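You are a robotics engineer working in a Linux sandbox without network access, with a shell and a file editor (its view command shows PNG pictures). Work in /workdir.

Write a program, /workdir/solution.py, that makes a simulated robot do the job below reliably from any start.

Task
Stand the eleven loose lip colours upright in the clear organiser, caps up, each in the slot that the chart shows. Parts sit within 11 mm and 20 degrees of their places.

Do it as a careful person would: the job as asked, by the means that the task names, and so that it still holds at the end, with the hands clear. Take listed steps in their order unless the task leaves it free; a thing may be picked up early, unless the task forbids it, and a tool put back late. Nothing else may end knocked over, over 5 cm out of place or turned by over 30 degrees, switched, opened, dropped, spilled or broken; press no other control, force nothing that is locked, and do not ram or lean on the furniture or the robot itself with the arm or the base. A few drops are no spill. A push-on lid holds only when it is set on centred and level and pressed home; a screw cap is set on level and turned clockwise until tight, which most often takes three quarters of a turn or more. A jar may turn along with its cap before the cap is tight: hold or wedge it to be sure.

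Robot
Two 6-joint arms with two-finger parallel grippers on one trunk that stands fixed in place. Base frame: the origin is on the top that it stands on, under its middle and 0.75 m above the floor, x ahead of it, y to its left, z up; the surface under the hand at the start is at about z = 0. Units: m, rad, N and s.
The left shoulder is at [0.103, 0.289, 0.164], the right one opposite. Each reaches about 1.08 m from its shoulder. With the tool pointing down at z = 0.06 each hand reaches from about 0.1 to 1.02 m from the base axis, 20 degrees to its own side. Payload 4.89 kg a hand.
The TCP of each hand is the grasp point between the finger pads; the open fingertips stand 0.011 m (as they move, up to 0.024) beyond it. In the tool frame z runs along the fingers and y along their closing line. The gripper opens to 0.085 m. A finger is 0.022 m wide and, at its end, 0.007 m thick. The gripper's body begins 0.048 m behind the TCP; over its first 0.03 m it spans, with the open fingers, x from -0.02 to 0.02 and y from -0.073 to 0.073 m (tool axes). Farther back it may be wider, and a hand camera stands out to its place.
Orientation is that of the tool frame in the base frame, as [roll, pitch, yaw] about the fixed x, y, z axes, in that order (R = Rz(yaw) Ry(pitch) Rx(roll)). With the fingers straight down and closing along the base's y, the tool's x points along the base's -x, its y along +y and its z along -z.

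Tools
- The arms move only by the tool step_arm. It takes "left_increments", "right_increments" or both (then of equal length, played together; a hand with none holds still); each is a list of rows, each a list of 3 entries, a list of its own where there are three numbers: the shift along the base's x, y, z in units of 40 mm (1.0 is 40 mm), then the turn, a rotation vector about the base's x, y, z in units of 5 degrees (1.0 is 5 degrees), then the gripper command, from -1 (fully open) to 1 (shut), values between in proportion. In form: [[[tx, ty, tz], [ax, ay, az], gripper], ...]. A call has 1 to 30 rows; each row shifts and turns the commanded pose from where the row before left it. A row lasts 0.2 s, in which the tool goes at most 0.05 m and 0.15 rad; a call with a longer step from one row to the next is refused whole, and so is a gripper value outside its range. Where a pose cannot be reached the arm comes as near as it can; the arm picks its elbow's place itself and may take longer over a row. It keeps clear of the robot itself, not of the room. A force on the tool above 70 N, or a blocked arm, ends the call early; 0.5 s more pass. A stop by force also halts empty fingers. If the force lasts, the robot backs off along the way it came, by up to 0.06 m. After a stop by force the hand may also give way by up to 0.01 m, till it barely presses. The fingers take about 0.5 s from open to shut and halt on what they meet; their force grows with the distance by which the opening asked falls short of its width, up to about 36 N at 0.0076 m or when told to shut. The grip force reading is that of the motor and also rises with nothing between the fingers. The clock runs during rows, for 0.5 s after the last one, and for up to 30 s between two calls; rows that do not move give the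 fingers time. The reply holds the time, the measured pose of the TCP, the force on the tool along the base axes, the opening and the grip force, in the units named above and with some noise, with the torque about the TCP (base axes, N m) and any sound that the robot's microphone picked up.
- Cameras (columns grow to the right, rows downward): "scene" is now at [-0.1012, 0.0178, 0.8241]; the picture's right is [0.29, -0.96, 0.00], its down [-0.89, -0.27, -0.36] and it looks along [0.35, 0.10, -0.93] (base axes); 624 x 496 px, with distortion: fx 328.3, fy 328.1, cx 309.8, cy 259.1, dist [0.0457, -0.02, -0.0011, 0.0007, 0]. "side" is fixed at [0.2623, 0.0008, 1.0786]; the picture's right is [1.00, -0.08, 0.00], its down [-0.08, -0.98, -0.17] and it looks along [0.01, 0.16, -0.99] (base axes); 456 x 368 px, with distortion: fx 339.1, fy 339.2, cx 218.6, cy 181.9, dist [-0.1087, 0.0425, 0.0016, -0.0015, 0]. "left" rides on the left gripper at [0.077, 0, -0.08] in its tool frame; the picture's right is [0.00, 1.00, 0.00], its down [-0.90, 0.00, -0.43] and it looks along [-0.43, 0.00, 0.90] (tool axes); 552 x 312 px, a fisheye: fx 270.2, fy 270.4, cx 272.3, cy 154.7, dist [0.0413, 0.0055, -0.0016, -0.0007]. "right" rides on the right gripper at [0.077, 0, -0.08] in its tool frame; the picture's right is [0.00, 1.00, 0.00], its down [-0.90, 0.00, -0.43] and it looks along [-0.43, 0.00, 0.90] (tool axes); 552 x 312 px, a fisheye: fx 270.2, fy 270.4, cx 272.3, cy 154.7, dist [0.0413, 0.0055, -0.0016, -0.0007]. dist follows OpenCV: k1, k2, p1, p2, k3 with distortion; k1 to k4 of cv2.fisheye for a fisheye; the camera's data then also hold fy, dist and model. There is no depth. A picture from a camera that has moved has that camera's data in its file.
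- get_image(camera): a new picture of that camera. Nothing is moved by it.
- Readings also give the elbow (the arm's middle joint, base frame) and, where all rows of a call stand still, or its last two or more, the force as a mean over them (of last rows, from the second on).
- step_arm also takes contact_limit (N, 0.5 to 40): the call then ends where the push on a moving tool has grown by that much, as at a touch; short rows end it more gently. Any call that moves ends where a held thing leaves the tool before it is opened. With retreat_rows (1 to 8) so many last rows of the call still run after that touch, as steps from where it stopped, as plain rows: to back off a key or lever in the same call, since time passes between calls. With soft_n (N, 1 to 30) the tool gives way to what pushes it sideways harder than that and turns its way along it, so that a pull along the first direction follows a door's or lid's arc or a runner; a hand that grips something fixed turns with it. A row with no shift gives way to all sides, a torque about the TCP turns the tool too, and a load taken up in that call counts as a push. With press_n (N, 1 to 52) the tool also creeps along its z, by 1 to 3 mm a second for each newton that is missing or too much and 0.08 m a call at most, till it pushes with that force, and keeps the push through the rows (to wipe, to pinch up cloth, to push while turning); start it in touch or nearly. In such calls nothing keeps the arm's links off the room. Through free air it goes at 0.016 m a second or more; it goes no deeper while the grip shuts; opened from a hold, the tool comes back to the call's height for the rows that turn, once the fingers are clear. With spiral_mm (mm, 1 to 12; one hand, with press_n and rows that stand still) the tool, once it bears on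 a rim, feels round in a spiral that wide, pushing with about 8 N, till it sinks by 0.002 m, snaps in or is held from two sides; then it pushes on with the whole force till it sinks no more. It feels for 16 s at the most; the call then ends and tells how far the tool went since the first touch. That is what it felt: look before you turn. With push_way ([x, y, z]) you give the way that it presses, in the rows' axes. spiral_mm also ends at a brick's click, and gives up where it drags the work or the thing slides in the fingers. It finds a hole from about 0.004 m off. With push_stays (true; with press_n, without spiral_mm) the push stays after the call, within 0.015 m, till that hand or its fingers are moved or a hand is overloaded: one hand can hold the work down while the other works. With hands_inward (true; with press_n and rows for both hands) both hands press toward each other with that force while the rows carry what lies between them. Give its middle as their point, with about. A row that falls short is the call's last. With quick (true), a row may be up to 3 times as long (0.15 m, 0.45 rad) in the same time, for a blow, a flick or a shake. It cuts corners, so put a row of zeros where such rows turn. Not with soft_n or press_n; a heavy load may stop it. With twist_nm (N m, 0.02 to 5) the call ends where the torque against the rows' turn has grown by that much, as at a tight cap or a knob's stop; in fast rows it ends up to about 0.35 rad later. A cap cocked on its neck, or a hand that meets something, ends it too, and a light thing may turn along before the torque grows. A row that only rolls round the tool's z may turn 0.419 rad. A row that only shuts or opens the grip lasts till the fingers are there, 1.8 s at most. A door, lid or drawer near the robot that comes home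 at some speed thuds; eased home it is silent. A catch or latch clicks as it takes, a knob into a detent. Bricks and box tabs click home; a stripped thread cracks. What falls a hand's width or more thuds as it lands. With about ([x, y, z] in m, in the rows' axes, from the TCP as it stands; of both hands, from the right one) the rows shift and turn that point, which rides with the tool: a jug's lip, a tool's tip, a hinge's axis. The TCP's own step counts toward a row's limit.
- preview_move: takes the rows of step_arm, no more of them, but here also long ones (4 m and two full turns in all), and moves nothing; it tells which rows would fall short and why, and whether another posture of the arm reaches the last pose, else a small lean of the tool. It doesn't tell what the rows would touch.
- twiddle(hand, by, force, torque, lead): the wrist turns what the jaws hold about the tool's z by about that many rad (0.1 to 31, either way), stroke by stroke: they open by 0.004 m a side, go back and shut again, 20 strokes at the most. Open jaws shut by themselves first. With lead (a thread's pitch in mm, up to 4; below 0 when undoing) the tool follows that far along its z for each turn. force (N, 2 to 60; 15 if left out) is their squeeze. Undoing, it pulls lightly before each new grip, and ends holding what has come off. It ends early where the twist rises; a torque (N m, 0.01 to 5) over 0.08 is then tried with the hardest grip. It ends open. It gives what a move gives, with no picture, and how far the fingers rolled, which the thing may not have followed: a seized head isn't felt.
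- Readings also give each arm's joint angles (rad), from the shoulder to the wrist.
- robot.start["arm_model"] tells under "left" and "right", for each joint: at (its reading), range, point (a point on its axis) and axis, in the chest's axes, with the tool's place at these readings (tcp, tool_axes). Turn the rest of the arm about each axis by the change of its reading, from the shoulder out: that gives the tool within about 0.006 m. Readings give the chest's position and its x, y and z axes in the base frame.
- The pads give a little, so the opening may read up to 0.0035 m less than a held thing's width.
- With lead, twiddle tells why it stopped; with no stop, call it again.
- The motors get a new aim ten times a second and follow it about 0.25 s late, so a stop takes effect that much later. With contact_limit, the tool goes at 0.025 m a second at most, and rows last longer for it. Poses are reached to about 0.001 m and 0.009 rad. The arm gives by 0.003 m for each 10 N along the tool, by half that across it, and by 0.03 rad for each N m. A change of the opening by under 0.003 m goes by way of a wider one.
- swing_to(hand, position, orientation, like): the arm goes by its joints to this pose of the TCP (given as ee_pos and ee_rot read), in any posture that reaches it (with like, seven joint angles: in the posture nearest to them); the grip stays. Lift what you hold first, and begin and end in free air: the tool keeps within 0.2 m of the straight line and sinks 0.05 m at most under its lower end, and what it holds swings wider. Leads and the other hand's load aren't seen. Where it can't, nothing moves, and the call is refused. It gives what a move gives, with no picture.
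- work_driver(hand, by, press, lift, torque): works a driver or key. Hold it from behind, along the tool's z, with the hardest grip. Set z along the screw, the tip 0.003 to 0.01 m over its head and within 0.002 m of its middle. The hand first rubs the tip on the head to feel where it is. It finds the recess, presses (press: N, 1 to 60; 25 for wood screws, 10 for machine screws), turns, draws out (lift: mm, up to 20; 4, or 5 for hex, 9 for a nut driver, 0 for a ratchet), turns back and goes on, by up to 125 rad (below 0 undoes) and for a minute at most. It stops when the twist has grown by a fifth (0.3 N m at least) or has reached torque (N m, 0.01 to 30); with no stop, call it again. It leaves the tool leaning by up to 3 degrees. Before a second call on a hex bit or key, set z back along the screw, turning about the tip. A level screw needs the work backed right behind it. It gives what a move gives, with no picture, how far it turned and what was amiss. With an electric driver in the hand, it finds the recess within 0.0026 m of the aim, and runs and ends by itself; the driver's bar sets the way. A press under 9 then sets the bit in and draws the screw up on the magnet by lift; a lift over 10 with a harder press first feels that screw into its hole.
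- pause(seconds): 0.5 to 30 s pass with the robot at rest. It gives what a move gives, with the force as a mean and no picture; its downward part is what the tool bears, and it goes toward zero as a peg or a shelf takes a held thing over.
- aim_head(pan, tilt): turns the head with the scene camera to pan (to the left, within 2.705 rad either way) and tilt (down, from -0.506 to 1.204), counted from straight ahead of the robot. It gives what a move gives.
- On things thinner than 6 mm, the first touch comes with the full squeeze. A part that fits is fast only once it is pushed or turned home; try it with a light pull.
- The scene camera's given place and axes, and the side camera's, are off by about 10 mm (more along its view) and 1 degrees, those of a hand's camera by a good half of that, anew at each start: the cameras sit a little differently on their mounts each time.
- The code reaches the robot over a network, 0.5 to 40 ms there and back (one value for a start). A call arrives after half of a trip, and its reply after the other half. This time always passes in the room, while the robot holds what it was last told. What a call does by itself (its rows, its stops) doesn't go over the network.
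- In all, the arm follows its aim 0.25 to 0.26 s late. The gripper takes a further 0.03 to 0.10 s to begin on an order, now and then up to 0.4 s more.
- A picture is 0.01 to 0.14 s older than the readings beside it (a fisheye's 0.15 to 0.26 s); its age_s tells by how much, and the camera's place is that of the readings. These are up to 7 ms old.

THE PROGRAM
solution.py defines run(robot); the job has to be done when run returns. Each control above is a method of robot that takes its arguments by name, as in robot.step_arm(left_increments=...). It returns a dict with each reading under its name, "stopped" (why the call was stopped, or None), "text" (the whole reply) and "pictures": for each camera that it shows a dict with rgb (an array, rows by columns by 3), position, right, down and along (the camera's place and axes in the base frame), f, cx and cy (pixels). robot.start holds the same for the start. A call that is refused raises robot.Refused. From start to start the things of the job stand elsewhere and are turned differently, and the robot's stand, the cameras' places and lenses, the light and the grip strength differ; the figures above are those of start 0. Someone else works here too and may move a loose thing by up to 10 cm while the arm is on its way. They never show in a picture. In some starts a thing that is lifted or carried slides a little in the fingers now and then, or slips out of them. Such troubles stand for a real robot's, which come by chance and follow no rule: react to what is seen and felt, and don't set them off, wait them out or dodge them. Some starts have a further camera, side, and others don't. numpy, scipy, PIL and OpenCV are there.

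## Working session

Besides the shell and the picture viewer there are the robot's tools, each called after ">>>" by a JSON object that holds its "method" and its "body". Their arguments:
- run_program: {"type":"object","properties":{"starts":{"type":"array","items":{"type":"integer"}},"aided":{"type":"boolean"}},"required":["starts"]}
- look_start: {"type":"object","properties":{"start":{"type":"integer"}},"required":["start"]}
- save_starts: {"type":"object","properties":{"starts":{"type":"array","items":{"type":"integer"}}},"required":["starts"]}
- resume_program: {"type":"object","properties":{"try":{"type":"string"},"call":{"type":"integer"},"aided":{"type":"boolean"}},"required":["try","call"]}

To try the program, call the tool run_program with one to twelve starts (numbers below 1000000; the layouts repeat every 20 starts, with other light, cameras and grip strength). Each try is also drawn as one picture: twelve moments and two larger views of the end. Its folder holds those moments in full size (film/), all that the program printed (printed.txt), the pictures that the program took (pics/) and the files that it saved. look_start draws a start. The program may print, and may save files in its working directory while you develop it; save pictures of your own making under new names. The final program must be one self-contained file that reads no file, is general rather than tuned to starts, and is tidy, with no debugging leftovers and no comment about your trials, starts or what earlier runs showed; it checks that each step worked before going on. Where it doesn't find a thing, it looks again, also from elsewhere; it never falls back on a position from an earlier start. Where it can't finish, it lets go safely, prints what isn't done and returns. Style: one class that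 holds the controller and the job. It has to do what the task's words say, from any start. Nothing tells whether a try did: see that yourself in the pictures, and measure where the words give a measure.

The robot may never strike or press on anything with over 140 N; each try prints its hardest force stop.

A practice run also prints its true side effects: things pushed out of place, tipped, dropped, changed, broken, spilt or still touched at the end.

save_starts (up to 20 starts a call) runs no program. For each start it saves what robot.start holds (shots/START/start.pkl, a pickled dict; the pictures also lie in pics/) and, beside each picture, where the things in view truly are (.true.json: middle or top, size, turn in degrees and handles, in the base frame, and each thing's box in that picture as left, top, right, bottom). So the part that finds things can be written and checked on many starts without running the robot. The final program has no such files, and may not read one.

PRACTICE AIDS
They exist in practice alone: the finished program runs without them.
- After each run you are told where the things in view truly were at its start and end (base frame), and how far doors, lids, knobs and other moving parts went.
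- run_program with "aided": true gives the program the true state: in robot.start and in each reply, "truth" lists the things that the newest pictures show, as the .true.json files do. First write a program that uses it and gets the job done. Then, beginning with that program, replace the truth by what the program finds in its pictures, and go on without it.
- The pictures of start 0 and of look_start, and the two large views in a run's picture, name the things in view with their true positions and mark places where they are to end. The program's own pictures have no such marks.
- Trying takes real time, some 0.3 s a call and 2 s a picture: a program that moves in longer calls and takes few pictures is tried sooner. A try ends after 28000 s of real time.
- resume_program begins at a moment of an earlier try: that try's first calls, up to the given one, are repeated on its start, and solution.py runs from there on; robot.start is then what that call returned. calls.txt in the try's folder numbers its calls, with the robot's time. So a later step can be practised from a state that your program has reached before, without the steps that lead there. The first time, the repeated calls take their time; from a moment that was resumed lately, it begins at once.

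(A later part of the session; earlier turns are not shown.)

```bash
cd /workdir && sed -n 420,800p dev/main.py
```

```text
            middle = (first + last) / 2
            between = ([], [np.r_[first[:3], middle[3], last[4]]], [np.r_[lane, middle[1:]]],
                       [np.r_[lane, first[1:]], np.r_[lane, last[1:]]])[detour]
            direct.append([first] + between + [last, goal])
        roundabout = [[shifted(here, lift * UP), np.r_[.32, y, .24, here[3], 0], np.r_[.32, y, .24, goal[3], 0],
                       shifted(goal, lift * UP), goal] for lift, y in product((.06, .12), (0, .12))]
        for margin, paths in product((.008, .002), (direct, roundabout)):
            for path in islice((path for path in paths if self.is_clear([here] + path, balls, margin)), 2):
                objection = self.objection(path + list(then))
                if not objection:
                    return path
                if "no clear posture" in objection:
                    return None
        return None

    def travel(self, goal, then=()):
        path = self.route(goal, then)
        if path:
            self.move(path)
        return bool(path)

    # ------------------------------------------------------------------ seeing

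    def look(self, slack=1):
        """Let the arm settle and take a picture with the left hand's camera."""
        self.readings.update(self.robot.pause(seconds=.5))
        picture = self.robot.get_image(camera="left")["pictures"]["left"]
        return self.develop(picture, *self.tool(), self.readings["left_grip_width"], slack)

    def develop(self, picture, place, axes, opening, slack=1):
        logs = np.log(cv2.GaussianBlur(picture["rgb"].astype(np.float32), (0, 0), .6) + 8)
        view = SimpleNamespace(
            origin=np.array(picture["position"]), tool=(place, axes), opening=opening, grey=logs.mean(2), slack=slack,
            axes=Rotation.from_matrix(np.array([picture[k] for k in ("right", "down", "along")]).T).as_matrix(),
            focal=np.array([picture["f"], picture["fy"]]), centre=np.array([picture["cx"], picture["cy"]]),
            distortion=np.array(picture["dist"], float))
        self.mask_fingers(view)
        tone = view.raw = logs @ TONES.T
        if self.desk_tint is None:
            self.desk_tint = np.median(tone[:150, 100:-100, 1:].reshape(-1, 2), 0)
        desk = view.valid * np.exp(-(((tone[..., 1:] - self.desk_tint) / .08) ** 2).sum(2))
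        level = np.median(view.grey[desk >= min(.4, desk.max())])
        desk = desk * np.exp(-((view.grey - level - .15) / .5) ** 2)
        sums = cv2.resize(np.dstack([tone * desk[..., None], desk]).astype(np.float32), None, fx=.125, fy=.125,
                          interpolation=cv2.INTER_AREA)
        sums = cv2.GaussianBlur(sums, (0, 0), 3) + .01 * np.r_[level, self.desk_tint, 1]
        view.tone = (tone - cv2.resize(sums[..., :3] / sums[..., 3:], tone.shape[1::-1])).astype(np.float32)
        view.edges = self.edge_field(view)
        return view

    @staticmethod
    def edge_field(view):
        """For each pixel, a vector at twice the angle of the edges round it, as long as they are plain."""
        down, right = np.gradient(view.raw / np.float32([.2, .1, .1]), axis=(0, 1))
        sums = np.stack([down ** 2 - right ** 2, -2 * down * right, down ** 2 + right ** 2], 2).sum(3)
        sums = cv2.GaussianBlur(sums, (0, 0), 1.5)
        return sums[..., :2] / (sums[..., 2:] + .0025) * view.valid[..., None]

    def mask_fingers(self, view):
        view.valid = np.ones(view.grey.shape, np.float32)
        lattice = np.array(list(product((0, .5, 1), repeat=3)))
        for low, high in self.hand_boxes(view.opening)[:7]:
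            self.hide(view, view.tool[0] + (low + lattice * (high - low)) @ view.tool[1].T)
        view.valid = cv2.erode(view.valid, np.ones((5, 5)))

    def hide(self, view, points, layer="valid"):
        cv2.fillConvexPoly(getattr(view, layer), cv2.convexHull(self.project(view, points).astype(np.int32)), 0)

    def eye(self, view, mount=None):
        mount = self.mount if mount is None else mount
        return view.origin + view.axes @ mount[:3], view.axes @ Rotation.from_rotvec(mount[3:]).as_matrix()

    def project(self, view, points, mount=None):
        origin, axes = self.eye(view, mount)
        local = (points - origin) @ axes
        radius = np.hypot(local[..., 0], local[..., 1]) + 1e-12
        angle = np.arctan2(radius, local[..., 2])
        bent = angle * np.polyval(np.r_[view.distortion[::-1], 1], angle * angle)
        return local[..., :2] * (bent / radius)[..., None] * view.focal + view.centre

    def rays(self, view, pixels):
        flat = cv2.fisheye.undistortPoints(((pixels - view.centre) / view.focal)[None], np.eye(3), view.distortion)
        return unit(np.insert(flat[0], 2, 1, 1) @ self.eye(view)[1].T)

    @staticmethod
    def viewpoint(target, yaw, tilt, distance):
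        """The pose that shows a point just ahead of the fingers."""
        return np.r_[target - tool_axes(yaw, tilt) @ (CAMERA + distance * SIGHT), yaw, tilt]

    def look_at(self, target, yaw, tilt, distance, slack=1):
        """Look at a point, from farther off where there is no room; None if the arm cannot get there."""
        for further in (0, .03, .07):
            pose = self.viewpoint(target, yaw, tilt, distance + further)
            if self.room([pose], self.finger_gap(), self.obstacles(), self.held, self.headroom)[0] > .005:
                return self.look(slack) if self.travel(pose) else None
        return None

    # ------------------------------------------------------------------ the organiser and the chart

    def find_panel(self, views, drawing, lead, step, height, lean, xs, ys, yaws):
        """Find a leaning panel by its bright lines. The drawing has a layer for the level lines and one for
        the rising lines, and begins `lead` pixels below the base line. Gives a score and x, y, yaw, rise."""
        slack, sideways = int(.012 / np.sin(np.radians(lean)) / step), int((ys[1] - ys[0]) / 2 / step)
        across = (np.arange(drawing.shape[1] + 2 * sideways) - sideways - (drawing.shape[1] - 1) / 2) * step
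        along = (np.arange(drawing.shape[0] + 2 * slack) - slack - lead) * step
        best = (-np.inf, None)
        for yaw, x in product(yaws, xs):
            left = heading(yaw + 90)
            rising = heading(yaw) * np.cos(np.radians(lean)) + UP * np.sin(np.radians(lean))
            origin = np.array([x, np.mean(ys), height])
            points = origin + across[None, :, None] * left + along[:, None, None] * rising
            total = weight = 0
            for view in views:
                pixels = self.project(view, points)
                grey, valid = sample(view.grey, pixels), sample(view.valid, pixels)[..., None]
                smooth = cv2.blur(grey, (7, 1)), cv2.blur(grey, (1, 7))
                ridges = np.dstack([layer - np.maximum(np.roll(layer, 2, axis), np.roll(layer, -2, axis))
                                    for axis, layer in enumerate(smooth)])
                total, weight = total + valid * np.clip(ridges / .05, 0, 1), weight + valid
            scores = cv2.matchTemplate(total / np.maximum(weight, 1), drawing, cv2.TM_CCORR)
            i, j = np.unravel_index(scores.argmax(), scores.shape)
            if scores[i, j] > best[0]:
                found = origin + (j - sideways) * step * left + (i - slack) * step * rising
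                best = scores[i, j], np.array([found[0], found[1], yaw, found[2] - height])
        return best

    @staticmethod
    def line_drawing(level, rising, inside):
        """Lines count for a panel inside its outline, and against it where they run on outside."""
        lines = np.dstack([level, rising]) * np.where(inside, 1, -.5)[..., None]
        return (lines / lines[lines > 0].sum()).astype(np.float32)

    def find_rim(self, views, xs, ys, yaws):
        step, lean = .0015, np.degrees(np.arctan(RIM_RISE))
        column, row = np.meshgrid(np.arange(-73, 74) * step / PITCH[1],
                                  np.arange(-24, 42) * step * np.cos(np.radians(lean)) / PITCH[0])
        drawing = self.line_drawing(*[np.exp(-((k - np.round(k)) / .05) ** 2) for k in (row, column)],
                                    (np.abs(column) < 3.15) & (row > -.15))
        return self.find_panel(views, drawing, 24, step, FRONT_RIM, lean, xs, ys, yaws)

    def find_rim_near(self, view, guess, reach):
        return self.find_rim([view], guess[0] + np.arange(-reach, reach + 1e-6, .008),
                             (guess[1] - reach, guess[1] + reach), guess[2] + np.arange(-4.5, 5, 1.5))[1]

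    def rim_points(self, organiser, ahead=0):
        """Points on the walls' tops round the two free rows, each moved `ahead` along its wall."""
        spots = np.array([.25, .5, .75]) + ahead
        grid = [(i, j + k) for i, j, k in product(range(3), range(6), spots)]
        grid += [(i + k, j) for i, j, k in product(range(2), range(7), spots)]
        return self.on_rim(*np.array(grid).T, organiser)

    def rim_profiles(self, view, organiser, mount, reach):
        """The brightness across the expected walls, in quarter pixels, and how sharply it bends."""
        pixels = self.project(view, self.rim_points(organiser), mount)
        along = unit(self.project(view, self.rim_points(organiser, .01), mount) - pixels)
        normal = along[:, ::-1] * [1, -1]
        patch = (pixels[:, None, None] + np.arange(-reach - 3, reach + 3.01, .25)[:, None, None] * normal[:, None, None]
                 + np.arange(-2, 3)[:, None] * along[:, None, None])
        grey = map_coordinates(view.grey, [patch[..., 1], patch[..., 0]], order=3, mode="nearest").mean(2)
        return pixels, normal, grey, grey[:, 12:-12] - (grey[:, 4:-20] + grey[:, 20:-4]) / 2

    def rim_marks(self, view, organiser, mount, reach):
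        """Where the bright walls truly cross the picture near the expected points."""
        pixels, normal, grey, bend = self.rim_profiles(view, organiser, mount, reach)
        ridge = grey[:, 12:-12] - np.maximum(grey[:, :-24], grey[:, 24:])
        best = np.where(ridge > ridge.max(1, keepdims=True) / 2, bend, -9).argmax(1)
        found = (ridge.max(1) > .025) & (best > 0) & (best < 8 * reach) & (sample(view.valid, pixels[None])[0] > .99)
        return pixels + (best / 4 - reach)[:, None] * normal, normal, found

    def best_columns(self, views, organiser, mount):
        """The grid also fits when it is whole columns off: take the shift that has walls all over."""
        choices = [np.r_[self.on_rim(0, column, organiser)[:2], organiser[2:]] for column in range(1, 6)]
        walls = [np.mean([np.minimum(np.abs(self.rim_profiles(view, choice, mount, 1)[3]).max(1), .04)
                          for view in views]) for choice in choices]
        return max(walls) / .04, choices[np.argmax(walls)]

    def fit_rim(self, views, first):
        """Fit the organiser's pose to the walls seen; the first time also its columns and the camera's mount.
        Gives the share of the marks that agree, the pose and the mount."""
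        doubt = .032 if first else .016
        marks = [self.rim_marks(view, self.find_rim_near(view, self.organiser, doubt), self.mount, 4) for view in views]

        def errors(x):
            points = self.rim_points(np.r_[x[:3], 0])
            return np.concatenate([((self.project(view, points, x[3:]) - pixels) * normal).sum(1)[found]
                                   for view, (pixels, normal, found) in zip(views, marks)]
                                  + [(x[3:] - self.mount) / (.02 if first else 1e-6)])

        x = np.r_[self.organiser[:3], self.mount]
        for loss, reach in (("soft_l1", 4), ("soft_l1", 3), ("cauchy", 2), ("cauchy", 2), ("cauchy", 2)):
            x = least_squares(errors, x, loss=loss, f_scale=.4, x_scale=[1, 1, 500, 1, 1, 1, 5, 5, 5]).x
            if first:
                x[:3] = self.best_columns(views, np.r_[x[:3], 0], x[3:])[1][:3]
            marks = [self.rim_marks(view, np.r_[x[:3], 0], x[3:], reach) for view in views]
        agreeing = (np.abs(errors(x)[:-6]) < .8).sum() / sum(len(found) for _, _, found in marks)
        return agreeing, np.r_[x[:3], 0], x[3:]

    def follow_organiser(self, views):
        """Take note where the organiser has plainly been shifted a little, and tell whether it has."""
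        fitted = self.fit_rim(views, first=False)[1]
        shift = np.linalg.norm(self.rim_points(fitted) - self.rim_points(self.organiser), axis=1).max()
        before, after = [np.mean([self.rim_marks(view, organiser, self.mount, 1)[2] for view in views])
                         for organiser in (self.organiser, fitted)]
        if not (.003 < shift < .016 and after > 1.3 * before + .08):
            return False
        self.organiser = fitted
        for tube in self.tubes:
            if tube.placed:
                tube.foot = self.slot_floor(tube.slot)
        return True

    def spot_organiser(self, views):
        """Find the organiser roughly, and with it how far the camera is from its given place along its view."""
        found = []
        for depth in np.arange(-2, 3) * .018:
            self.mount = np.r_[0, 0, depth, 0, 0, 0]
            found.append((*self.find_rim(views, np.arange(.2, .46, .012), (-.35, .15), np.arange(-12, 13, 3)), depth))
        score, organiser, depth = max(found, key=lambda entry: entry[0])
        if score < .12:
            raise RuntimeError("the organiser was not found")
        self.organiser, self.mount[2] = organiser * [1, 1, 1, 0], depth + organiser[3]

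    def measure_organiser(self):
        """Measure the organiser's slots and the camera's mount from close by; gives the picture from above."""
        for swing in (0, 12, -12):
            above = self.look_at(self.on_rim(1.2, 3), swing, -5, .26)
            if above is None:
                continue
            self.organiser = self.find_rim_near(above, self.organiser, .04) * [1, 1, 1, 0]
            close = [self.look_at(self.on_rim(1.2, 3), yaw + swing, tilt, .21)
                     for yaw, tilt in ((-50, 28), (0, 42), (50, 28))]
            close = [above] + [view for view in close if view]
            agreeing, organiser, mount = self.fit_rim(close, first=True)
            if len(close) > 2 and agreeing > .6 and self.best_columns(close, organiser, mount)[0] > .91:
                self.organiser, self.mount = organiser, mount
                return above
        raise RuntimeError("the organiser's slots could not be measured")

    def find_chart(self, view):
        step = .002
        column, height = np.meshgrid(np.arange(-85, 86) * step / CHART_CELL, np.arange(25, 185) * step)
        inside = (np.abs(column) < 2.5) & np.any([(height > low) & (height < high) for low, high in CHART_ROWS], 0)
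        drawing = self.line_drawing(0 * column, np.exp(-((column - np.round(column)) / .04) ** 2), inside)
        x, y = self.organiser[:2]
        return self.find_panel([view], drawing, -25, step, 0, CHART_LEAN, x + np.arange(.1, .18, .005),
                               (y - .05, y + .35), np.arange(-10, 11, 2))

    def chart_slots(self, view, chart):
        """Give each tube the cell whose drawing is most like it; tells the worst misfit and the slots."""
        x, y, yaw, rise = chart
        rising = heading(yaw) * np.cos(np.radians(CHART_LEAN)) + UP * np.sin(np.radians(CHART_LEAN))
        across, heights = np.meshgrid([-.018, -.015, -.002, 0, .002, .015, .018], CHART_HEIGHTS)
        slots, drawn = list(product(range(2), range(6))), []
        for row, column in slots:
            pixels = self.project(view, [x, y, rise] + (CHART_ROWS[row][0] + heights)[..., None] * rising
                                  + ((2.5 - column) * CHART_CELL + across)[..., None] * heading(yaw + 90))
            tone = sample(view.raw, pixels)
            tone = tone[:, 2:5].mean(1) - np.median(tone[:, [0, 1, 5, 6]], 1)
            drawn.append(tone.reshape(2, -1, 3).mean(1).ravel() + 1 - sample(view.valid, pixels).min())
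        weights = np.tile([.5, 1, 1], 2)
        misfits = cdist(weights * ([DRAWINGS[tube.name] for tube in self.tubes] + [[0] * 6]), weights * drawn)
        tubes, cells = linear_sum_assignment(misfits ** 2)
        return misfits[tubes, cells].max(), [slots[cell] for cell in cells]

    def read_chart(self):
        for ahead, left, tilt in ((0, .16, 52), (0, .1, 54), (-.02, .22, 54), (-.03, .14, 46)):
            if not self.travel(np.r_[self.organiser[:2] + [ahead, left], .33, 0, tilt]):
                continue
            view = self.look()
            found = self.find_chart(view)[1]
            charts = [found + np.r_[cells * CHART_CELL * heading(found[2] + 90), 0] for cells in (0, 1, -1)]
            (misfit, slots), chart = min(((self.chart_slots(view, chart), chart) for chart in charts),
                                         key=lambda entry: entry[0][0])
            if misfit < .28:
                self.chart = chart
                for tube, slot in zip(self.tubes, slots):
                    tube.slot = slot
                return
        raise RuntimeError("the chart could not be read")

    # ------------------------------------------------------------------ finding tubes

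    def probe(self, view, tube, feet, axes):
        """For places of a tube: a function that reads the picture at points along, across and on top of it,
        how far the tube points at the camera, and the camera's distance."""
        sight = self.eye(view)[0] - feet - axes * tube.length / 2
        facing = (unit(sight) * axes).sum(1)
        toward = unit(unit(sight) - axes * facing[:, None])
        frames = np.stack([axes, np.cross(axes, toward), toward], 1)

        def read(along, across, height):
            local = np.stack(np.broadcast_arrays(along, across, height), -1)
            points = feet[:, None] + local.reshape(len(local), -1, 3) @ frames
            pixels, shape = self.project(view, points), (len(feet),) + local.shape[1:-1]
            valid = sample(view.valid, pixels) * ~self.is_behind_walls(points)
            return sample(view.tone, pixels).reshape(shape + (3,)), valid.reshape(shape)

        return read, facing, np.linalg.norm(sight, axis=1)

    def match(self, view, tube, feet, axes, gap):
        """How well a tube at each of these places explains a picture, and how much that picture counts.
        Its bands must have their tones and edges, and the steps between them must be there."""
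        read, facing, distance = self.probe(view, tube, feet, axes)
        logs = total = seen = 0
        for low, high, width, *wanted in tube.bands:
            count, inner = int(np.clip((high - low) / (4 * gap), 2, 9)), min(gap, .3 * width)
            across = np.array([-1, -1, 0, 1, 1]) * width / 2 + np.array([-1, 1, 0, -1, 1]) * inner
            tone, valid = read(low + (high - low) * (np.arange(count)[None, :, None] + .5) / count, across,
                               np.sqrt(np.maximum(width ** 2 / 4 - across ** 2, 0)))
            valid = valid[..., 1:4].min(2)
            edges = np.sqrt(contrast(tone[:, :, [0, 4]] - tone[:, :, [1, 3]]).prod(2))
            like = likeness(tone[:, :, 1:4].mean(2), np.array(wanted), view.slack)
            score = (like * (.25 + .75 * edges) * valid).sum(1)
            weight = np.minimum(3 * valid.mean(1), 1) * np.sqrt(high - low)
            logs, total = logs + weight * np.log(score / (valid.sum(1) + 1e-6) + .02), total + weight
            seen = seen + valid.mean(1) * (high - low) / (tube.bands[:, 1] - tube.bands[:, 0]).sum()
        sideways = np.sqrt(np.maximum(1 - facing ** 2, 0))
        joints = np.r_[tube.bands[:, 0], tube.bands[-1, 1]][:, None, None]
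        radii = np.r_[tube.bands[:, 2], tube.bands[-1, 2]][:, None, None] / 2
        outline = np.ones((len(feet),) + radii.shape)
        outline[facing < 0, 0] = outline[facing > 0, -1] = -1
        tone, valid = read(joints + (gap / np.maximum(sideways, .3))[:, None, None, None] * [[-1], [1]],
                           radii * [-.45, 0, .45], radii * [.85, .95, .85] * outline)
        steps = np.diff(np.pad(tube.bands[:, 3:], ((1, 1), (0, 0))), axis=0) * [.3, 1, 1]
        found = np.diff(tone.mean(3), axis=2)[:, :, 0] * [.3, 1, 1]
        there = np.maximum((found * steps).sum(2) / ((steps ** 2).sum(1) + 1e-6), 0)
        weights = np.maximum(contrast(steps / [.3, 1, 1]) ** 2, np.r_[.15, np.zeros(len(steps) - 2), .15])
        ends = np.where(valid.min((2, 3)) > .99, 1.5 * there / (there + .5), .5) @ weights / weights.sum()
        return (np.exp(logs / (total + 1e-9)) * (.5 + .5 * np.minimum(ends, 1)),
                np.clip((seen - .45) / .45, 0, 1) * np.clip((sideways - .15) / .35, 0, 1) * (.2 / distance) ** 2)

    def rate(self, views, tube, feet, axes, gap=.001):
        """How well a tube at each of these places explains the pictures, and how much they show of it."""
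        scores, weights = np.array([self.match(view, tube, feet, axes, gap) for view in views]).transpose(1, 0, 2)
        return (scores * weights).sum(0) / np.maximum(weights.sum(0), .3), weights.sum(0)

    def refine(self, views, tube, foot, axis, shifts, swings=(), steps=(.002, .001, .0005, .00025)):
        """Climb to the best match by shifting the tube, and swinging its ends, along the directions given."""
        moves = np.array(list(product((0, -1, 1), repeat=len(shifts) + len(swings))), float)
        moves = np.vstack([moves, np.outer([2, -2, 4, -4], np.eye(moves.shape[1])[0])])
        shift, swing = moves[:, :len(shifts)] @ shifts, moves[:, len(shifts):] @ np.reshape(swings, (-1, 3))
        half = tube.length / 2
        for step in steps:
            for _ in range(8):
                axes = unit(half * axis + step * swing)
                feet = foot + half * (axis - axes) + step * shift
                scores, shown = self.rate(views, tube, feet, axes, max(.001, 1.2 * step))
                foot, axis = feet[scores.argmax()], axes[scores.argmax()]
                if scores.argmax() == 0:
                    break
        return SimpleNamespace(score=scores.max(), shown=shown[scores.argmax()], foot=foot, axis=axis,
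                               middle=foot + half * axis)

    def refine_on_desk(self, views, tube, foot, axis, **options):
        if axis[2] > .5:
            return self.refine(views, tube, foot * [1, 1, 0], UP, LEVEL, **options)
        side = np.cross(UP, axis)
        return self.refine(views, tube, np.r_[foot[:2], tube.radius], axis, [axis, side], [side], **options)

    def seam_strength(self, view, tube, sighting):
        """How plainly a line crosses the tube where the seam under its cap should be."""
        read = self.probe(view, tube, sighting.foot[None], sighting.axis[None])[0]
        across = tube.radius * np.linspace(-.6, .6, 7)
        along = tube.seam + np.arange(-.004, .0041, .0005)[None, :, None]
        grey = read(along, across, np.sqrt(tube.radius ** 2 - across ** 2))[0][0, :, :, 0].mean(1)
        return np.abs(grey[3:-3] - (grey[:-6] + grey[6:]) / 2).max()

    def on_open_desk(self, points):
        """Whether points are on the part of the desk where loose tubes can be."""
        ahead, left = (points[:, :2] - self.organiser[:2]).T
        from_base = np.hypot(points[:, 0] - self.base[0], np.abs(points[:, 1]) - self.base[1])
        return ((ahead > -.38) & (ahead < .14) & (np.abs(left - .02) < .4) & (from_base > .11)
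                & ((ahead < 0) | (np.abs(left) > 3 * PITCH[1])))

    @staticmethod
    def is_on_desk(tube):
        return min(tube.foot[2], abs(tube.axis[2])) < 1e-6

    def sightings(self, views, tube):
        """The places, lying or standing, where the pictures may show a tube; the best comes first."""
        rough = [] if tube.foot is None else [(tube.foot, tube.axis)]
```

```bash
cd /workdir && sed -n 800,1190p dev/main.py
```

```text
        rough = [] if tube.foot is None else [(tube.foot, tube.axis)]
        low, high, _, *key = tube.bands[tube.key_band]
        for view in views:
            like = np.max([likeness(view.tone, key * np.array([1, rich, rich]), 1) for rich in (1, 1.4)], 0)
            like = cv2.GaussianBlur((like * view.valid).astype(np.float32), (0, 0), 2.5)
            turns, along = np.array(list(product(range(0, 360, 6), np.arange(low + .002, high, .005)))).T
            peaks = np.argwhere((like == cv2.dilate(like, np.ones((15, 15)))) & (like > .15))
            if not len(peaks):
                continue
            origin, rays = self.eye(view)[0], self.rays(view, peaks[np.argsort(-like[tuple(peaks.T)]), ::-1])
            rays = rays[rays[:, 2] < -.3]
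            drops = -rays / rays[:, 2:]
            for drop in drops[self.on_open_desk(origin + drops * (origin[2] - .02))][:12]:
                lying = origin + drop * (origin[2] - tube.radius) - along[:, None] * heading(turns)
                standing = (origin + drop * (origin[2] - np.arange(low, high + .004, .003)[:, None])) * [1, 1, 0]
                for feet, axes in ((lying, heading(turns)), (standing, np.tile(UP, (len(standing), 1)))):
                    best = self.rate([view], tube, feet, axes, .0025)[0].argmax()
                    rough.append((feet[best], axes[best]))
        found = []
        if rough:
            feet, axes = np.array(rough).transpose(1, 0, 2)
            scores = self.rate(views, tube, feet, axes, .0025)[0] * self.on_open_desk(feet + axes * tube.length / 2)
            while len(found) < 8 and scores.max() > .06:
                foot, axis = feet[scores.argmax()], axes[scores.argmax()]
                found.append(self.refine_on_desk(views, tube, foot, axis, steps=(.002, .001)))
                for foot, axis in ((foot, axis), (found[-1].foot, found[-1].axis)):
                    scores[(np.linalg.norm(feet - foot, axis=1) < .015) & (axes @ axis > .96)] = 0
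        return sorted(found, key=lambda sighting: -sighting.score)

    def unobstructed(self, view):
        """The picture without the fingers and the organiser."""
        view = copy(view)
        self.mask_fingers(view)
        balls = [self.organiser_balls()] + [self.balls_of(tube) for tube in self.tubes if tube.placed]
        self.hide(view, np.vstack(balls)[:, :3])
        return view

    @staticmethod
    def overlap(tube, place, other, other_place):
        """Whether two tubes would mostly fill the same space."""
        lines = [where.foot + np.linspace(which.radius, which.length - which.radius, 20)[:, None] * where.axis
                 for which, where in ((tube, place), (other, other_place))]
        apart = cdist(*lines)
        return min(np.median(apart.min(0)), np.median(apart.min(1))) < .6 * (tube.radius + other.radius)

    def follow(self, views, tube):
        """Take note where a tube on the desk has plainly shifted a little; tells whether it is still about."""
        score, shown = self.rate(views, tube, tube.foot[None], tube.axis[None])
        if shown[0] < .4 or not self.is_on_desk(tube):
            return True
        seen = self.refine_on_desk(views, tube, tube.foot, tube.axis, steps=(.002, .001))
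        if seen.score > max(.35, 1.5 * score[0]):
            tube.foot, tube.axis = seen.foot, seen.axis
        return seen.score > .25

    def identify(self, views, least, doubted=None):
        """Find the missing tubes in these pictures, one in doubt, and those that have moved a short way."""
        views = [self.unobstructed(view) for view in views]
        loose = [tube for tube in self.tubes if not tube.placed]
        sought = [tube for tube in loose if tube.foot is None or tube is doubted or not self.follow(views, tube)]
        known = [tube for tube in loose if not any(tube is other for other in sought)]
        places, best = [], {}
        for row, tube in enumerate(sought):
            was = None if tube.foot is None or tube is doubted else tube.foot + tube.length / 2 * tube.axis
            for seen in self.sightings(views, tube):
                far_off = was is not None and np.linalg.norm(seen.middle - was) > .12
                ruled_out = any(np.linalg.norm(seen.middle - middle) < .015 for middle in tube.ruled_out)
                taken = any(self.overlap(tube, seen, other, other) for other in known)
                if taken or far_off or seen.score < least + .2 * ruled_out:
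                    continue
                column = next((k for k, place in enumerate(places) if self.overlap(tube, seen, *place)), len(places))
                if column == len(places):
                    places.append((tube, seen))
                best.setdefault((row, column), seen)
        scores = np.zeros((len(sought), len(places)))
        for cell, seen in best.items():
            scores[cell] = seen.score
        if doubted:
            doubted.foot = None
        for cell in zip(*linear_sum_assignment(-scores)):
            if cell in best:
                sought[cell[0]].foot, sought[cell[0]].axis = best[cell].foot, best[cell].axis

    def missing(self):
        return [tube for tube in self.tubes if tube.foot is None and tube.failures < MOST_FAILURES]

    def confirm_faint(self, views):
        """Take faint sightings of missing tubes only where they hold from close by."""
        faint = self.missing()
        if faint:
            self.identify(views, .15)
        for tube in faint:
            if tube.foot is not None:
                self.identify(self.close_views(tube) or views, .3, doubted=tube)

    def search(self, views=()):
        """Look over the desk and the organiser, likeliest places first, until no tube is missing."""
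        views, lost = list(views), [tube.last_seen * [1, 1, 0] for tube in self.missing() if tube.last_seen is not None]
        spots = sorted((np.r_[self.organiser[:2] + spot, 0] for spot in SEARCH_SPOTS),
                       key=lambda spot: np.linalg.norm(spot - self.tool()[0]))
        if self.is_near_organiser([self.tool()[0]], .08) and self.tool()[0][2] < .17:
            self.slide(((.17 - self.tool()[0][2]) * UP, CAREFUL))
        self.headroom, review_due = HIGH_HEADROOM, bool(lost)
        try:
            for spot in lost + spots:
                if self.missing() and review_due and self.is_near_organiser([spot], .04):
                    review_due = not self.attempt(self.review)
                view = self.missing() and (self.look_at(spot, 0, -15, .27) or self.look_at(spot, 0, -35, .3))
                if view:
                    views.append(view)
                    self.identify(views, .3)
            self.confirm_faint(views)
            if self.missing():
                self.attempt(self.review, None, .28)
            if self.missing():
                self.identify(views, .22)
            for tube in self.missing():
                tube.ruled_out = []
        finally:
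            self.headroom = LOW_HEADROOM

    # ------------------------------------------------------------------ looking over the organiser

    def unhidden(self, views, tube, point):
        """The pictures without the placed tubes that stand between the camera and a point."""
        views = [copy(view) for view in views]
        for view in views:
            view.valid = view.valid.copy()
            for other in self.tubes:
                if other.placed and other is not tube:
                    own, theirs = np.linalg.norm(([point, other.foot] - view.origin)[:, :2], axis=1)
                    if theirs < own:
                        self.hide(view, self.balls_of(other)[:, :3])
        return views

    def refine_freely(self, views, tube, foot, axis):
        """The best match near a place. Its score is marked down where the pictures show little of it."""
        side = unit(np.cross(axis, [.6, .5, .62]))
        sides = [side, np.cross(axis, side)]
        seen = self.refine(self.unhidden(views, tube, foot + axis * tube.length / 2), tube, foot, axis,
                           [axis] + sides, sides, steps=(.002, .001))
        seen.score *= seen.shown / (seen.shown + .4)
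        return seen

    @staticmethod
    def lowest_point(tube, feet, axes):
        rise = axes[..., 2]
        return feet[..., 2] + np.minimum(rise * tube.length, 0) - tube.radius * np.sqrt(np.maximum(1 - rise ** 2, 0))

    def can_rest(self, tube, feet, axes, slack):
        """Whether a tube could be at these places: borne by something, and not inside anything."""
        balls = np.vstack([self.organiser_balls()] + [self.balls_of(other) for other in self.tubes
                                                      if other is not tube and other.foot is not None])
        spine = feet[:, None] + axes[:, None] * np.linspace(tube.radius, tube.length - tube.radius, 12)[:, None]
        apart, nearest = cKDTree(balls[:, :3]).query(spine)
        touching = (apart - balls[nearest, 3]).min(1) < tube.radius + slack
        low = self.lowest_point(tube, feet, axes)
        return ((apart.min(1) > tube.radius - slack) & (low > -slack) & (touching | (low < SLOT_FLOORS[1] + slack))
                & (self.rim_grid(spine)[0].max(1) < 5))

    def colour_volume(self, views, band, grid):
        """How well the pictures, taken together, show the tone of a band at each point of a grid."""
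        total, count = np.log(.1), 1
        for view in views:
            like = cv2.GaussianBlur(likeness(view.tone, band[3:], view.slack).astype(np.float32), (0, 0), 2.5)
            pixels = self.project(view, grid.reshape(len(grid), -1, 3))
            valid = sample(view.valid, pixels)
            total, count = total + valid * np.log(sample(like, pixels) + .05), count + valid
        return (total / count).reshape(grid.shape[:3])

    def places_by_colour(self, views, tube):
        """Places round the organiser, pointing any way, at which a tube's bands would have their tones."""
        step, corner = .003, np.r_[self.organiser[:2] + [-.1, -.17], 0]
        grid = corner + step * np.moveaxis(np.mgrid[:76, :114, :40], 0, -1)
        volumes = [self.colour_volume(views, band, grid) for band in tube.bands]
        key = volumes[tube.key_band]
        peaks = key == maximum_filter(key, 3)
        peaks = grid[peaks][np.argsort(-key[peaks])[:600]]
        balls = self.obstacles(but=tube)
        peaks = peaks[(cdist(peaks, balls[:, :3]) > balls[:, 3]).all(1)][:120]
        rise = np.linspace(1, -1, 500)[:, None]
        axes = heading(137.508 * np.arange(500)) * np.sqrt(1 - rise ** 2) + rise * UP
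        along = np.arange(tube.bands[tube.key_band, 0] + .003, tube.bands[tube.key_band, 1], .006)
        feet = (peaks[:, None, None] - along[:, None, None] * axes).reshape(-1, 3)
        axes = np.resize(axes, feet.shape)
        scores = -9. * (self.lowest_point(tube, feet, axes) < -.005)
        for volume, (low, high, *_) in zip(volumes, tube.bands):
            spine = feet[:, None] + axes[:, None] * np.linspace(low + .002, high - .002, 6)[:, None]
            shown = map_coordinates(volume, ((spine - corner) / step).T, order=0, cval=-2)
            scores += np.sqrt(high - low) * shown.mean(0)
        best = np.argsort(-scores)[:15000]
        best = best[self.can_rest(tube, feet[best], axes[best], .005)][:3000]
        return feet[best], axes[best]

    def sightings_round_organiser(self, views, tube):
        """The places in, on or beside the organiser where the pictures may show a tube; the best comes first."""
        feet, axes = self.places_by_colour(views, tube)
        rough = [] if tube.foot is None else [(tube.foot, tube.axis)]
        scores = self.rate(views, tube, feet, axes, .0025)[0] if len(feet) else np.zeros(1)
        while len(rough) < 8 and scores.max() > .03:
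            foot, axis = feet[scores.argmax()], axes[scores.argmax()]
            rough.append((foot, axis))
            scores[(np.linalg.norm(feet - foot, axis=1) < .015) & (axes @ axis > .94)] = 0
        filled = [other.slot for other in self.tubes if other.placed and other is not tube]
        floors = np.array([self.slot_floor(slot) for slot in product(range(2), range(6)) if slot not in filled])
        scores = self.rate(views, tube, floors, 0 * floors + UP, .0025)[0]
        rough += [(foot, UP) for foot in [self.slot_floor(tube.slot), *floors[np.argsort(-scores)[:2]]]]
        found = [self.refine_freely(views, tube, *place) for place in rough]
        return sorted((seen for seen in found if self.can_rest(tube, seen.foot[None], seen.axis[None], .004)[0]),
                      key=lambda seen: -seen.score)

    def is_slot_empty(self, views, tube, least_shown):
        seen = self.refine(self.unhidden(views, tube, tube.foot), tube, tube.foot, UP, LEVEL, steps=(.002, .001))
        return seen.score < .15 and seen.shown > least_shown

    def slant(self, views, tube, feet, axes):
        """How plainly edges run along a tube at each of these places, rather than upright. Upright edges do not
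        count against it where it may be hidden."""
        along, across = np.array(list(product(np.linspace(.15, .97, 14), np.linspace(-1, 1, 5)))).T[..., None]
        total = 0
        for view in views:
            side = np.cross(axes, unit(feet + axes * tube.length / 2 - view.origin))
            points = feet[:, None] + along * tube.length * axes[:, None] + across * tube.radius * unit(side)[:, None]
            pixels = self.project(view, points)
            edges = sample(view.edges, pixels) @ [1, 1j]
            ways = ([self.project(view, points + .001 * way) for way in (axes[:, None], UP)] - pixels) @ [1, -1j]
            leaning, upright = np.abs(edges) * np.exp(-(np.angle(edges * ways ** 2, deg=True) / 12) ** 2)
            gain = (leaning - upright) * np.where(leaning > upright, 1, sample(view.valid, pixels))
            total = total + gain.mean(1) * np.linalg.norm(side, axis=1)
        return total / len(views)

    def best_lean(self, views, tube):
        """The way of leaning in its slot that agrees best with the edges in the pictures."""
        pivot = self.slot_floor(tube.slot) + .012 * UP
        views = self.unhidden(views, tube, pivot)
        slopes = np.arange(.2, .25 + (SLOT_WIDTH - 2 * tube.radius) / .022, .1)
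        axes = np.vstack([unit(UP + slope * heading(np.arange(0, 360, 12))) for slope in slopes])
        scores = self.slant(views, tube, pivot - .012 * axes, axes)
        swings, shifts = np.reshape(list(product((0, -1, 1), repeat=4)), (-1, 2, 2)).swapaxes(0, 1) @ LEVEL
        for step in (.06, .04, .03):
            axes = unit(axes[scores.argmax()] + step * swings)
            feet = pivot - .012 * axes + .003 * shifts
            scores = self.slant(views, tube, feet, axes)
        return SimpleNamespace(score=scores.max(), foot=feet[scores.argmax()], axis=axes[scores.argmax()])

    def check_leans(self, views, tubes):
        """Of these tubes, those that plainly lean in their slots no longer count as placed. The edges of
        a leaning tube are kept from speaking for its neighbours."""
        leans = [(tube, self.best_lean(views, tube)) for tube in tubes]
        while leans := [(tube, seen) for tube, seen in leans if seen.score > PLAIN_SLANT]:
            (tube, seen), *others = sorted(leans, key=lambda lean: -lean[1].score)
            if seen.axis[2] < UPRIGHT:
                seen = self.refine(self.unhidden(views, tube, seen.foot), tube, seen.foot, seen.axis, LEVEL, LEVEL,
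                                   steps=(.0005,))
                tube.foot, tube.axis, tube.placed, tube.last_seen = seen.foot, seen.axis, False, seen.middle
            for view in views:
                self.hide(view, self.tube_balls(seen.foot, seen.axis, tube.radius + .004, tube.length)[:, :3], "edges")
            leans = [(other, self.best_lean(views, other)) for other, _ in others]

    def settle(self, views, tube, seen):
        """Take a sighting as a tube's place, resting on the desk or a slot's floor if it is close to that.
        Its upper end is taken for the cap."""
        cap_up = seen.axis[2] > 0
        foot, axis = (seen.foot, seen.axis) if cap_up else (seen.foot + tube.length * seen.axis, -seen.axis)
        row, column = np.floor(self.rim_grid(foot + .012 * axis)).astype(int)
        inside = 0 <= row < 2 and 0 <= column < 6
        over_floor = self.lowest_point(tube, foot, axis) - (SLOT_FLOORS[row] if inside else 0)
        if over_floor < .005:
            foot = foot - over_floor * UP
            if not inside and not .1 < axis[2] < .98:
                place = (foot, axis) if axis[2] > .5 else (seen.foot, unit(seen.axis * [1, 1, 0]))
                seen = self.refine_on_desk(self.unhidden(views, tube, seen.middle), tube, *place)
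                foot, axis = seen.foot, seen.axis
        tube.placed = bool(cap_up and (row, column) == tube.slot and over_floor < .008 and axis[2] > UPRIGHT)
        tube.foot, tube.axis = (self.slot_floor(tube.slot), UP) if tube.placed else (foot, axis)
        tube.last_seen = None if tube.placed else seen.middle

    def review(self, doubted=None, least=.36):
        """Look the organiser over from all sides: whether it has shifted, whether its tubes still stand, and
        where in it or round it the missing ones, the stranded ones and one in doubt are."""
        views = [self.look_at(self.on_rim(1.2, 3), *angle, CLUTTER_SLACK) for angle in REVIEW_ANGLES]
        views = [view for view in views if view]
        if len(views) < 3:
            raise RuntimeError("the organiser cannot be looked over")
        self.follow_organiser(views)
        seated = [tube.name for tube in self.tubes
                  if tube.foot is not None and np.linalg.norm(tube.foot - self.slot_floor(tube.slot)) < .013]
        for tube in self.tubes:
            if tube.placed and self.is_slot_empty(views, tube, 1.5):
                tube.foot, tube.placed, tube.last_seen = None, False, tube.foot
        for tube in self.tubes:
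            if tube.foot is None or tube is doubted or not (tube.placed or self.is_on_desk(tube)):
                needed = least if tube.foot is None else min(.22 + .05 * tube.failures, least)
                found = [seen for seen in self.sightings_round_organiser(views, tube) if seen.score > needed]
                if found:
                    self.settle(views, tube, max(found, key=lambda seen: seen.score * (1 + .15 * seen.axis[2])))
                else:
                    tube.foot = None
        self.check_leans(views, [tube for tube in self.tubes if tube.placed or tube.name in seated])

    def close_views(self, tube):
        """One picture from above for a lying tube; two from different sides for a standing one."""
        middle, views, sides = tube.foot + tube.axis * tube.length / 2, [], []
        if tube.axis[2] > .5:
            angles = [(yaw, tilt) for tilt in (45, 15) for yaw in (-40, 40, 0, 80, -80, 115, -125)]
        else:
            angles = [tuple(grip.pose[3:]) for grip in self.cap_grips(tube)[:1] + self.body_grips(tube)[:6]]
            angles += [(0, -20), (-60, -40), (0, -45), (-120, 0)]
        for yaw, tilt in dict.fromkeys(angles):
            view = self.look_at(middle, yaw, tilt, .19) if all(abs(yaw - side) > 35 for side in sides) else None
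            if view:
                views, sides = views + [view], sides + [yaw]
                if len(views) > (tube.axis[2] > .5):
                    break
        return views

    def inspect(self, tube):
        """Measure a tube from close by, following it if it has moved. Tells whether it is sure which end is
        the cap, as it is not for one that has fallen in or by the organiser."""
        beside = self.is_near_organiser(self.balls_of(tube)[:, :3], .08 if tube.axis[2] > .5 else .02)
        if beside and tube.last_seen is not None:
            self.review(tube)
            if tube.foot is None:
                raise RuntimeError(f"the {tube.name} is not where it was")
            return False
        for _ in range(3):
            middle, standing = tube.foot + tube.axis * tube.length / 2, tube.axis[2] > .5
            views = self.close_views(tube)
            if not views:
                raise RuntimeError(f"the {tube.name} cannot be seen from close by")
            self.identify(views, .3, doubted=tube)
            if tube.foot is None:
                tube.ruled_out.append(middle)
                tube.last_seen = middle
                raise RuntimeError(f"the {tube.name} is not where it was")
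            seen = self.refine_on_desk(views, tube, tube.foot, tube.axis)
            if seen.axis[2] < .5:
                turned = self.refine_on_desk(views, tube, seen.foot + tube.length * seen.axis, -seen.axis)
                if turned.score > .7 * seen.score:
                    seen = max(seen, turned, key=lambda place: self.seam_strength(views[0], tube, place))
            tube.foot, tube.axis = seen.foot, seen.axis
            if np.linalg.norm(seen.middle - middle) < .025 and (seen.axis[2] > .5) == standing:
                return True
        raise RuntimeError(f"the {tube.name} does not keep still")

    # ------------------------------------------------------------------ gripping

    @staticmethod
    def cap_hold(tube):
        """A tube in the tool frame, at 45 degrees, with the pads' corners just below its top and past its axis."""
        axis, forward = unit(np.array([-1., 0, -1])), unit(np.array([-1., 0, 1]))
        foot = PAD_CORNER - min(.007, tube.radius - .001) * forward - (tube.length - .008) * axis
        return SimpleNamespace(tube=tube, foot=foot, axis=axis)

    def body_hold(self, tube, share, tilt, way):
        """A lying tube in the tool frame, held at a share of its length with the fingertips just off the desk,
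        or just past its axis where it lies on something else."""
        ahead, _, up = tool_axes(0, tilt)
        depth = tube.radius - .0014 if self.is_on_desk(tube) else .0045
        foot = [PAD_HALF * np.sign(tilt), 0, PAD_TIP] + depth * up - share * tube.length * way * ahead
        return SimpleNamespace(tube=tube, foot=foot, axis=way * ahead)

    @staticmethod
    def pose_for(hold, foot, axis, yaw):
        """The pose at this yaw in which a held tube lies along the axis given."""
        tilt = np.degrees(np.arctan2(-hold.axis[0], -hold.axis[2]) - np.arctan2(axis @ heading(yaw), axis[2]))
        tilt, length = (tilt + 180) % 360 - 180, hold.tube.length
        return np.r_[foot + length * axis - tool_axes(yaw, tilt) @ (hold.foot + length * hold.axis), yaw, tilt]

    def lying_pose(self, hold, foot, axis):
        yaw = bearing(-np.sign(hold.axis[0]) * axis)
        return max((self.pose_for(hold, foot, axis, yaw + turn) for turn in (0, -360)),
                   key=lambda pose: self.reach(pose[None])[0])

    def best_grips(self, tube, poses, costs):
        """The grips for which the hand has room, the roomiest and cheapest first. The fingers open so far
        that they halve the gap to the next thing."""
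        balls = self.obstacles(but=tube)
        retreats = -.035 * tool_axes(poses[:, 3], poses[:, 4])[:, :, 2]
        if abs(tube.axis[2]) < .5:
            retreats[:] = .026 * UP
        room = np.min([self.room(poses + share * np.pad(retreats, ((0, 0), (0, 2))), 2 * tube.radius, balls)
                       for share in (0, .5, 1)], 0)
        order = np.argsort(costs + 3 * np.exp((.005 - room.clip(0)) / .0025))
        return [SimpleNamespace(pose=poses[k], retreat=retreats[k],
                                opening=2 * tube.radius + np.clip(room[k], GRIP_PLAY / 2, GRIP_PLAY))
                for k in order if room[k] > (.0035 if self.is_on_desk(tube) else .0015)]

    @staticmethod
    def points_left(axis):
        """Whether a lying tube points so that the arm can stand it up by its cap."""
```

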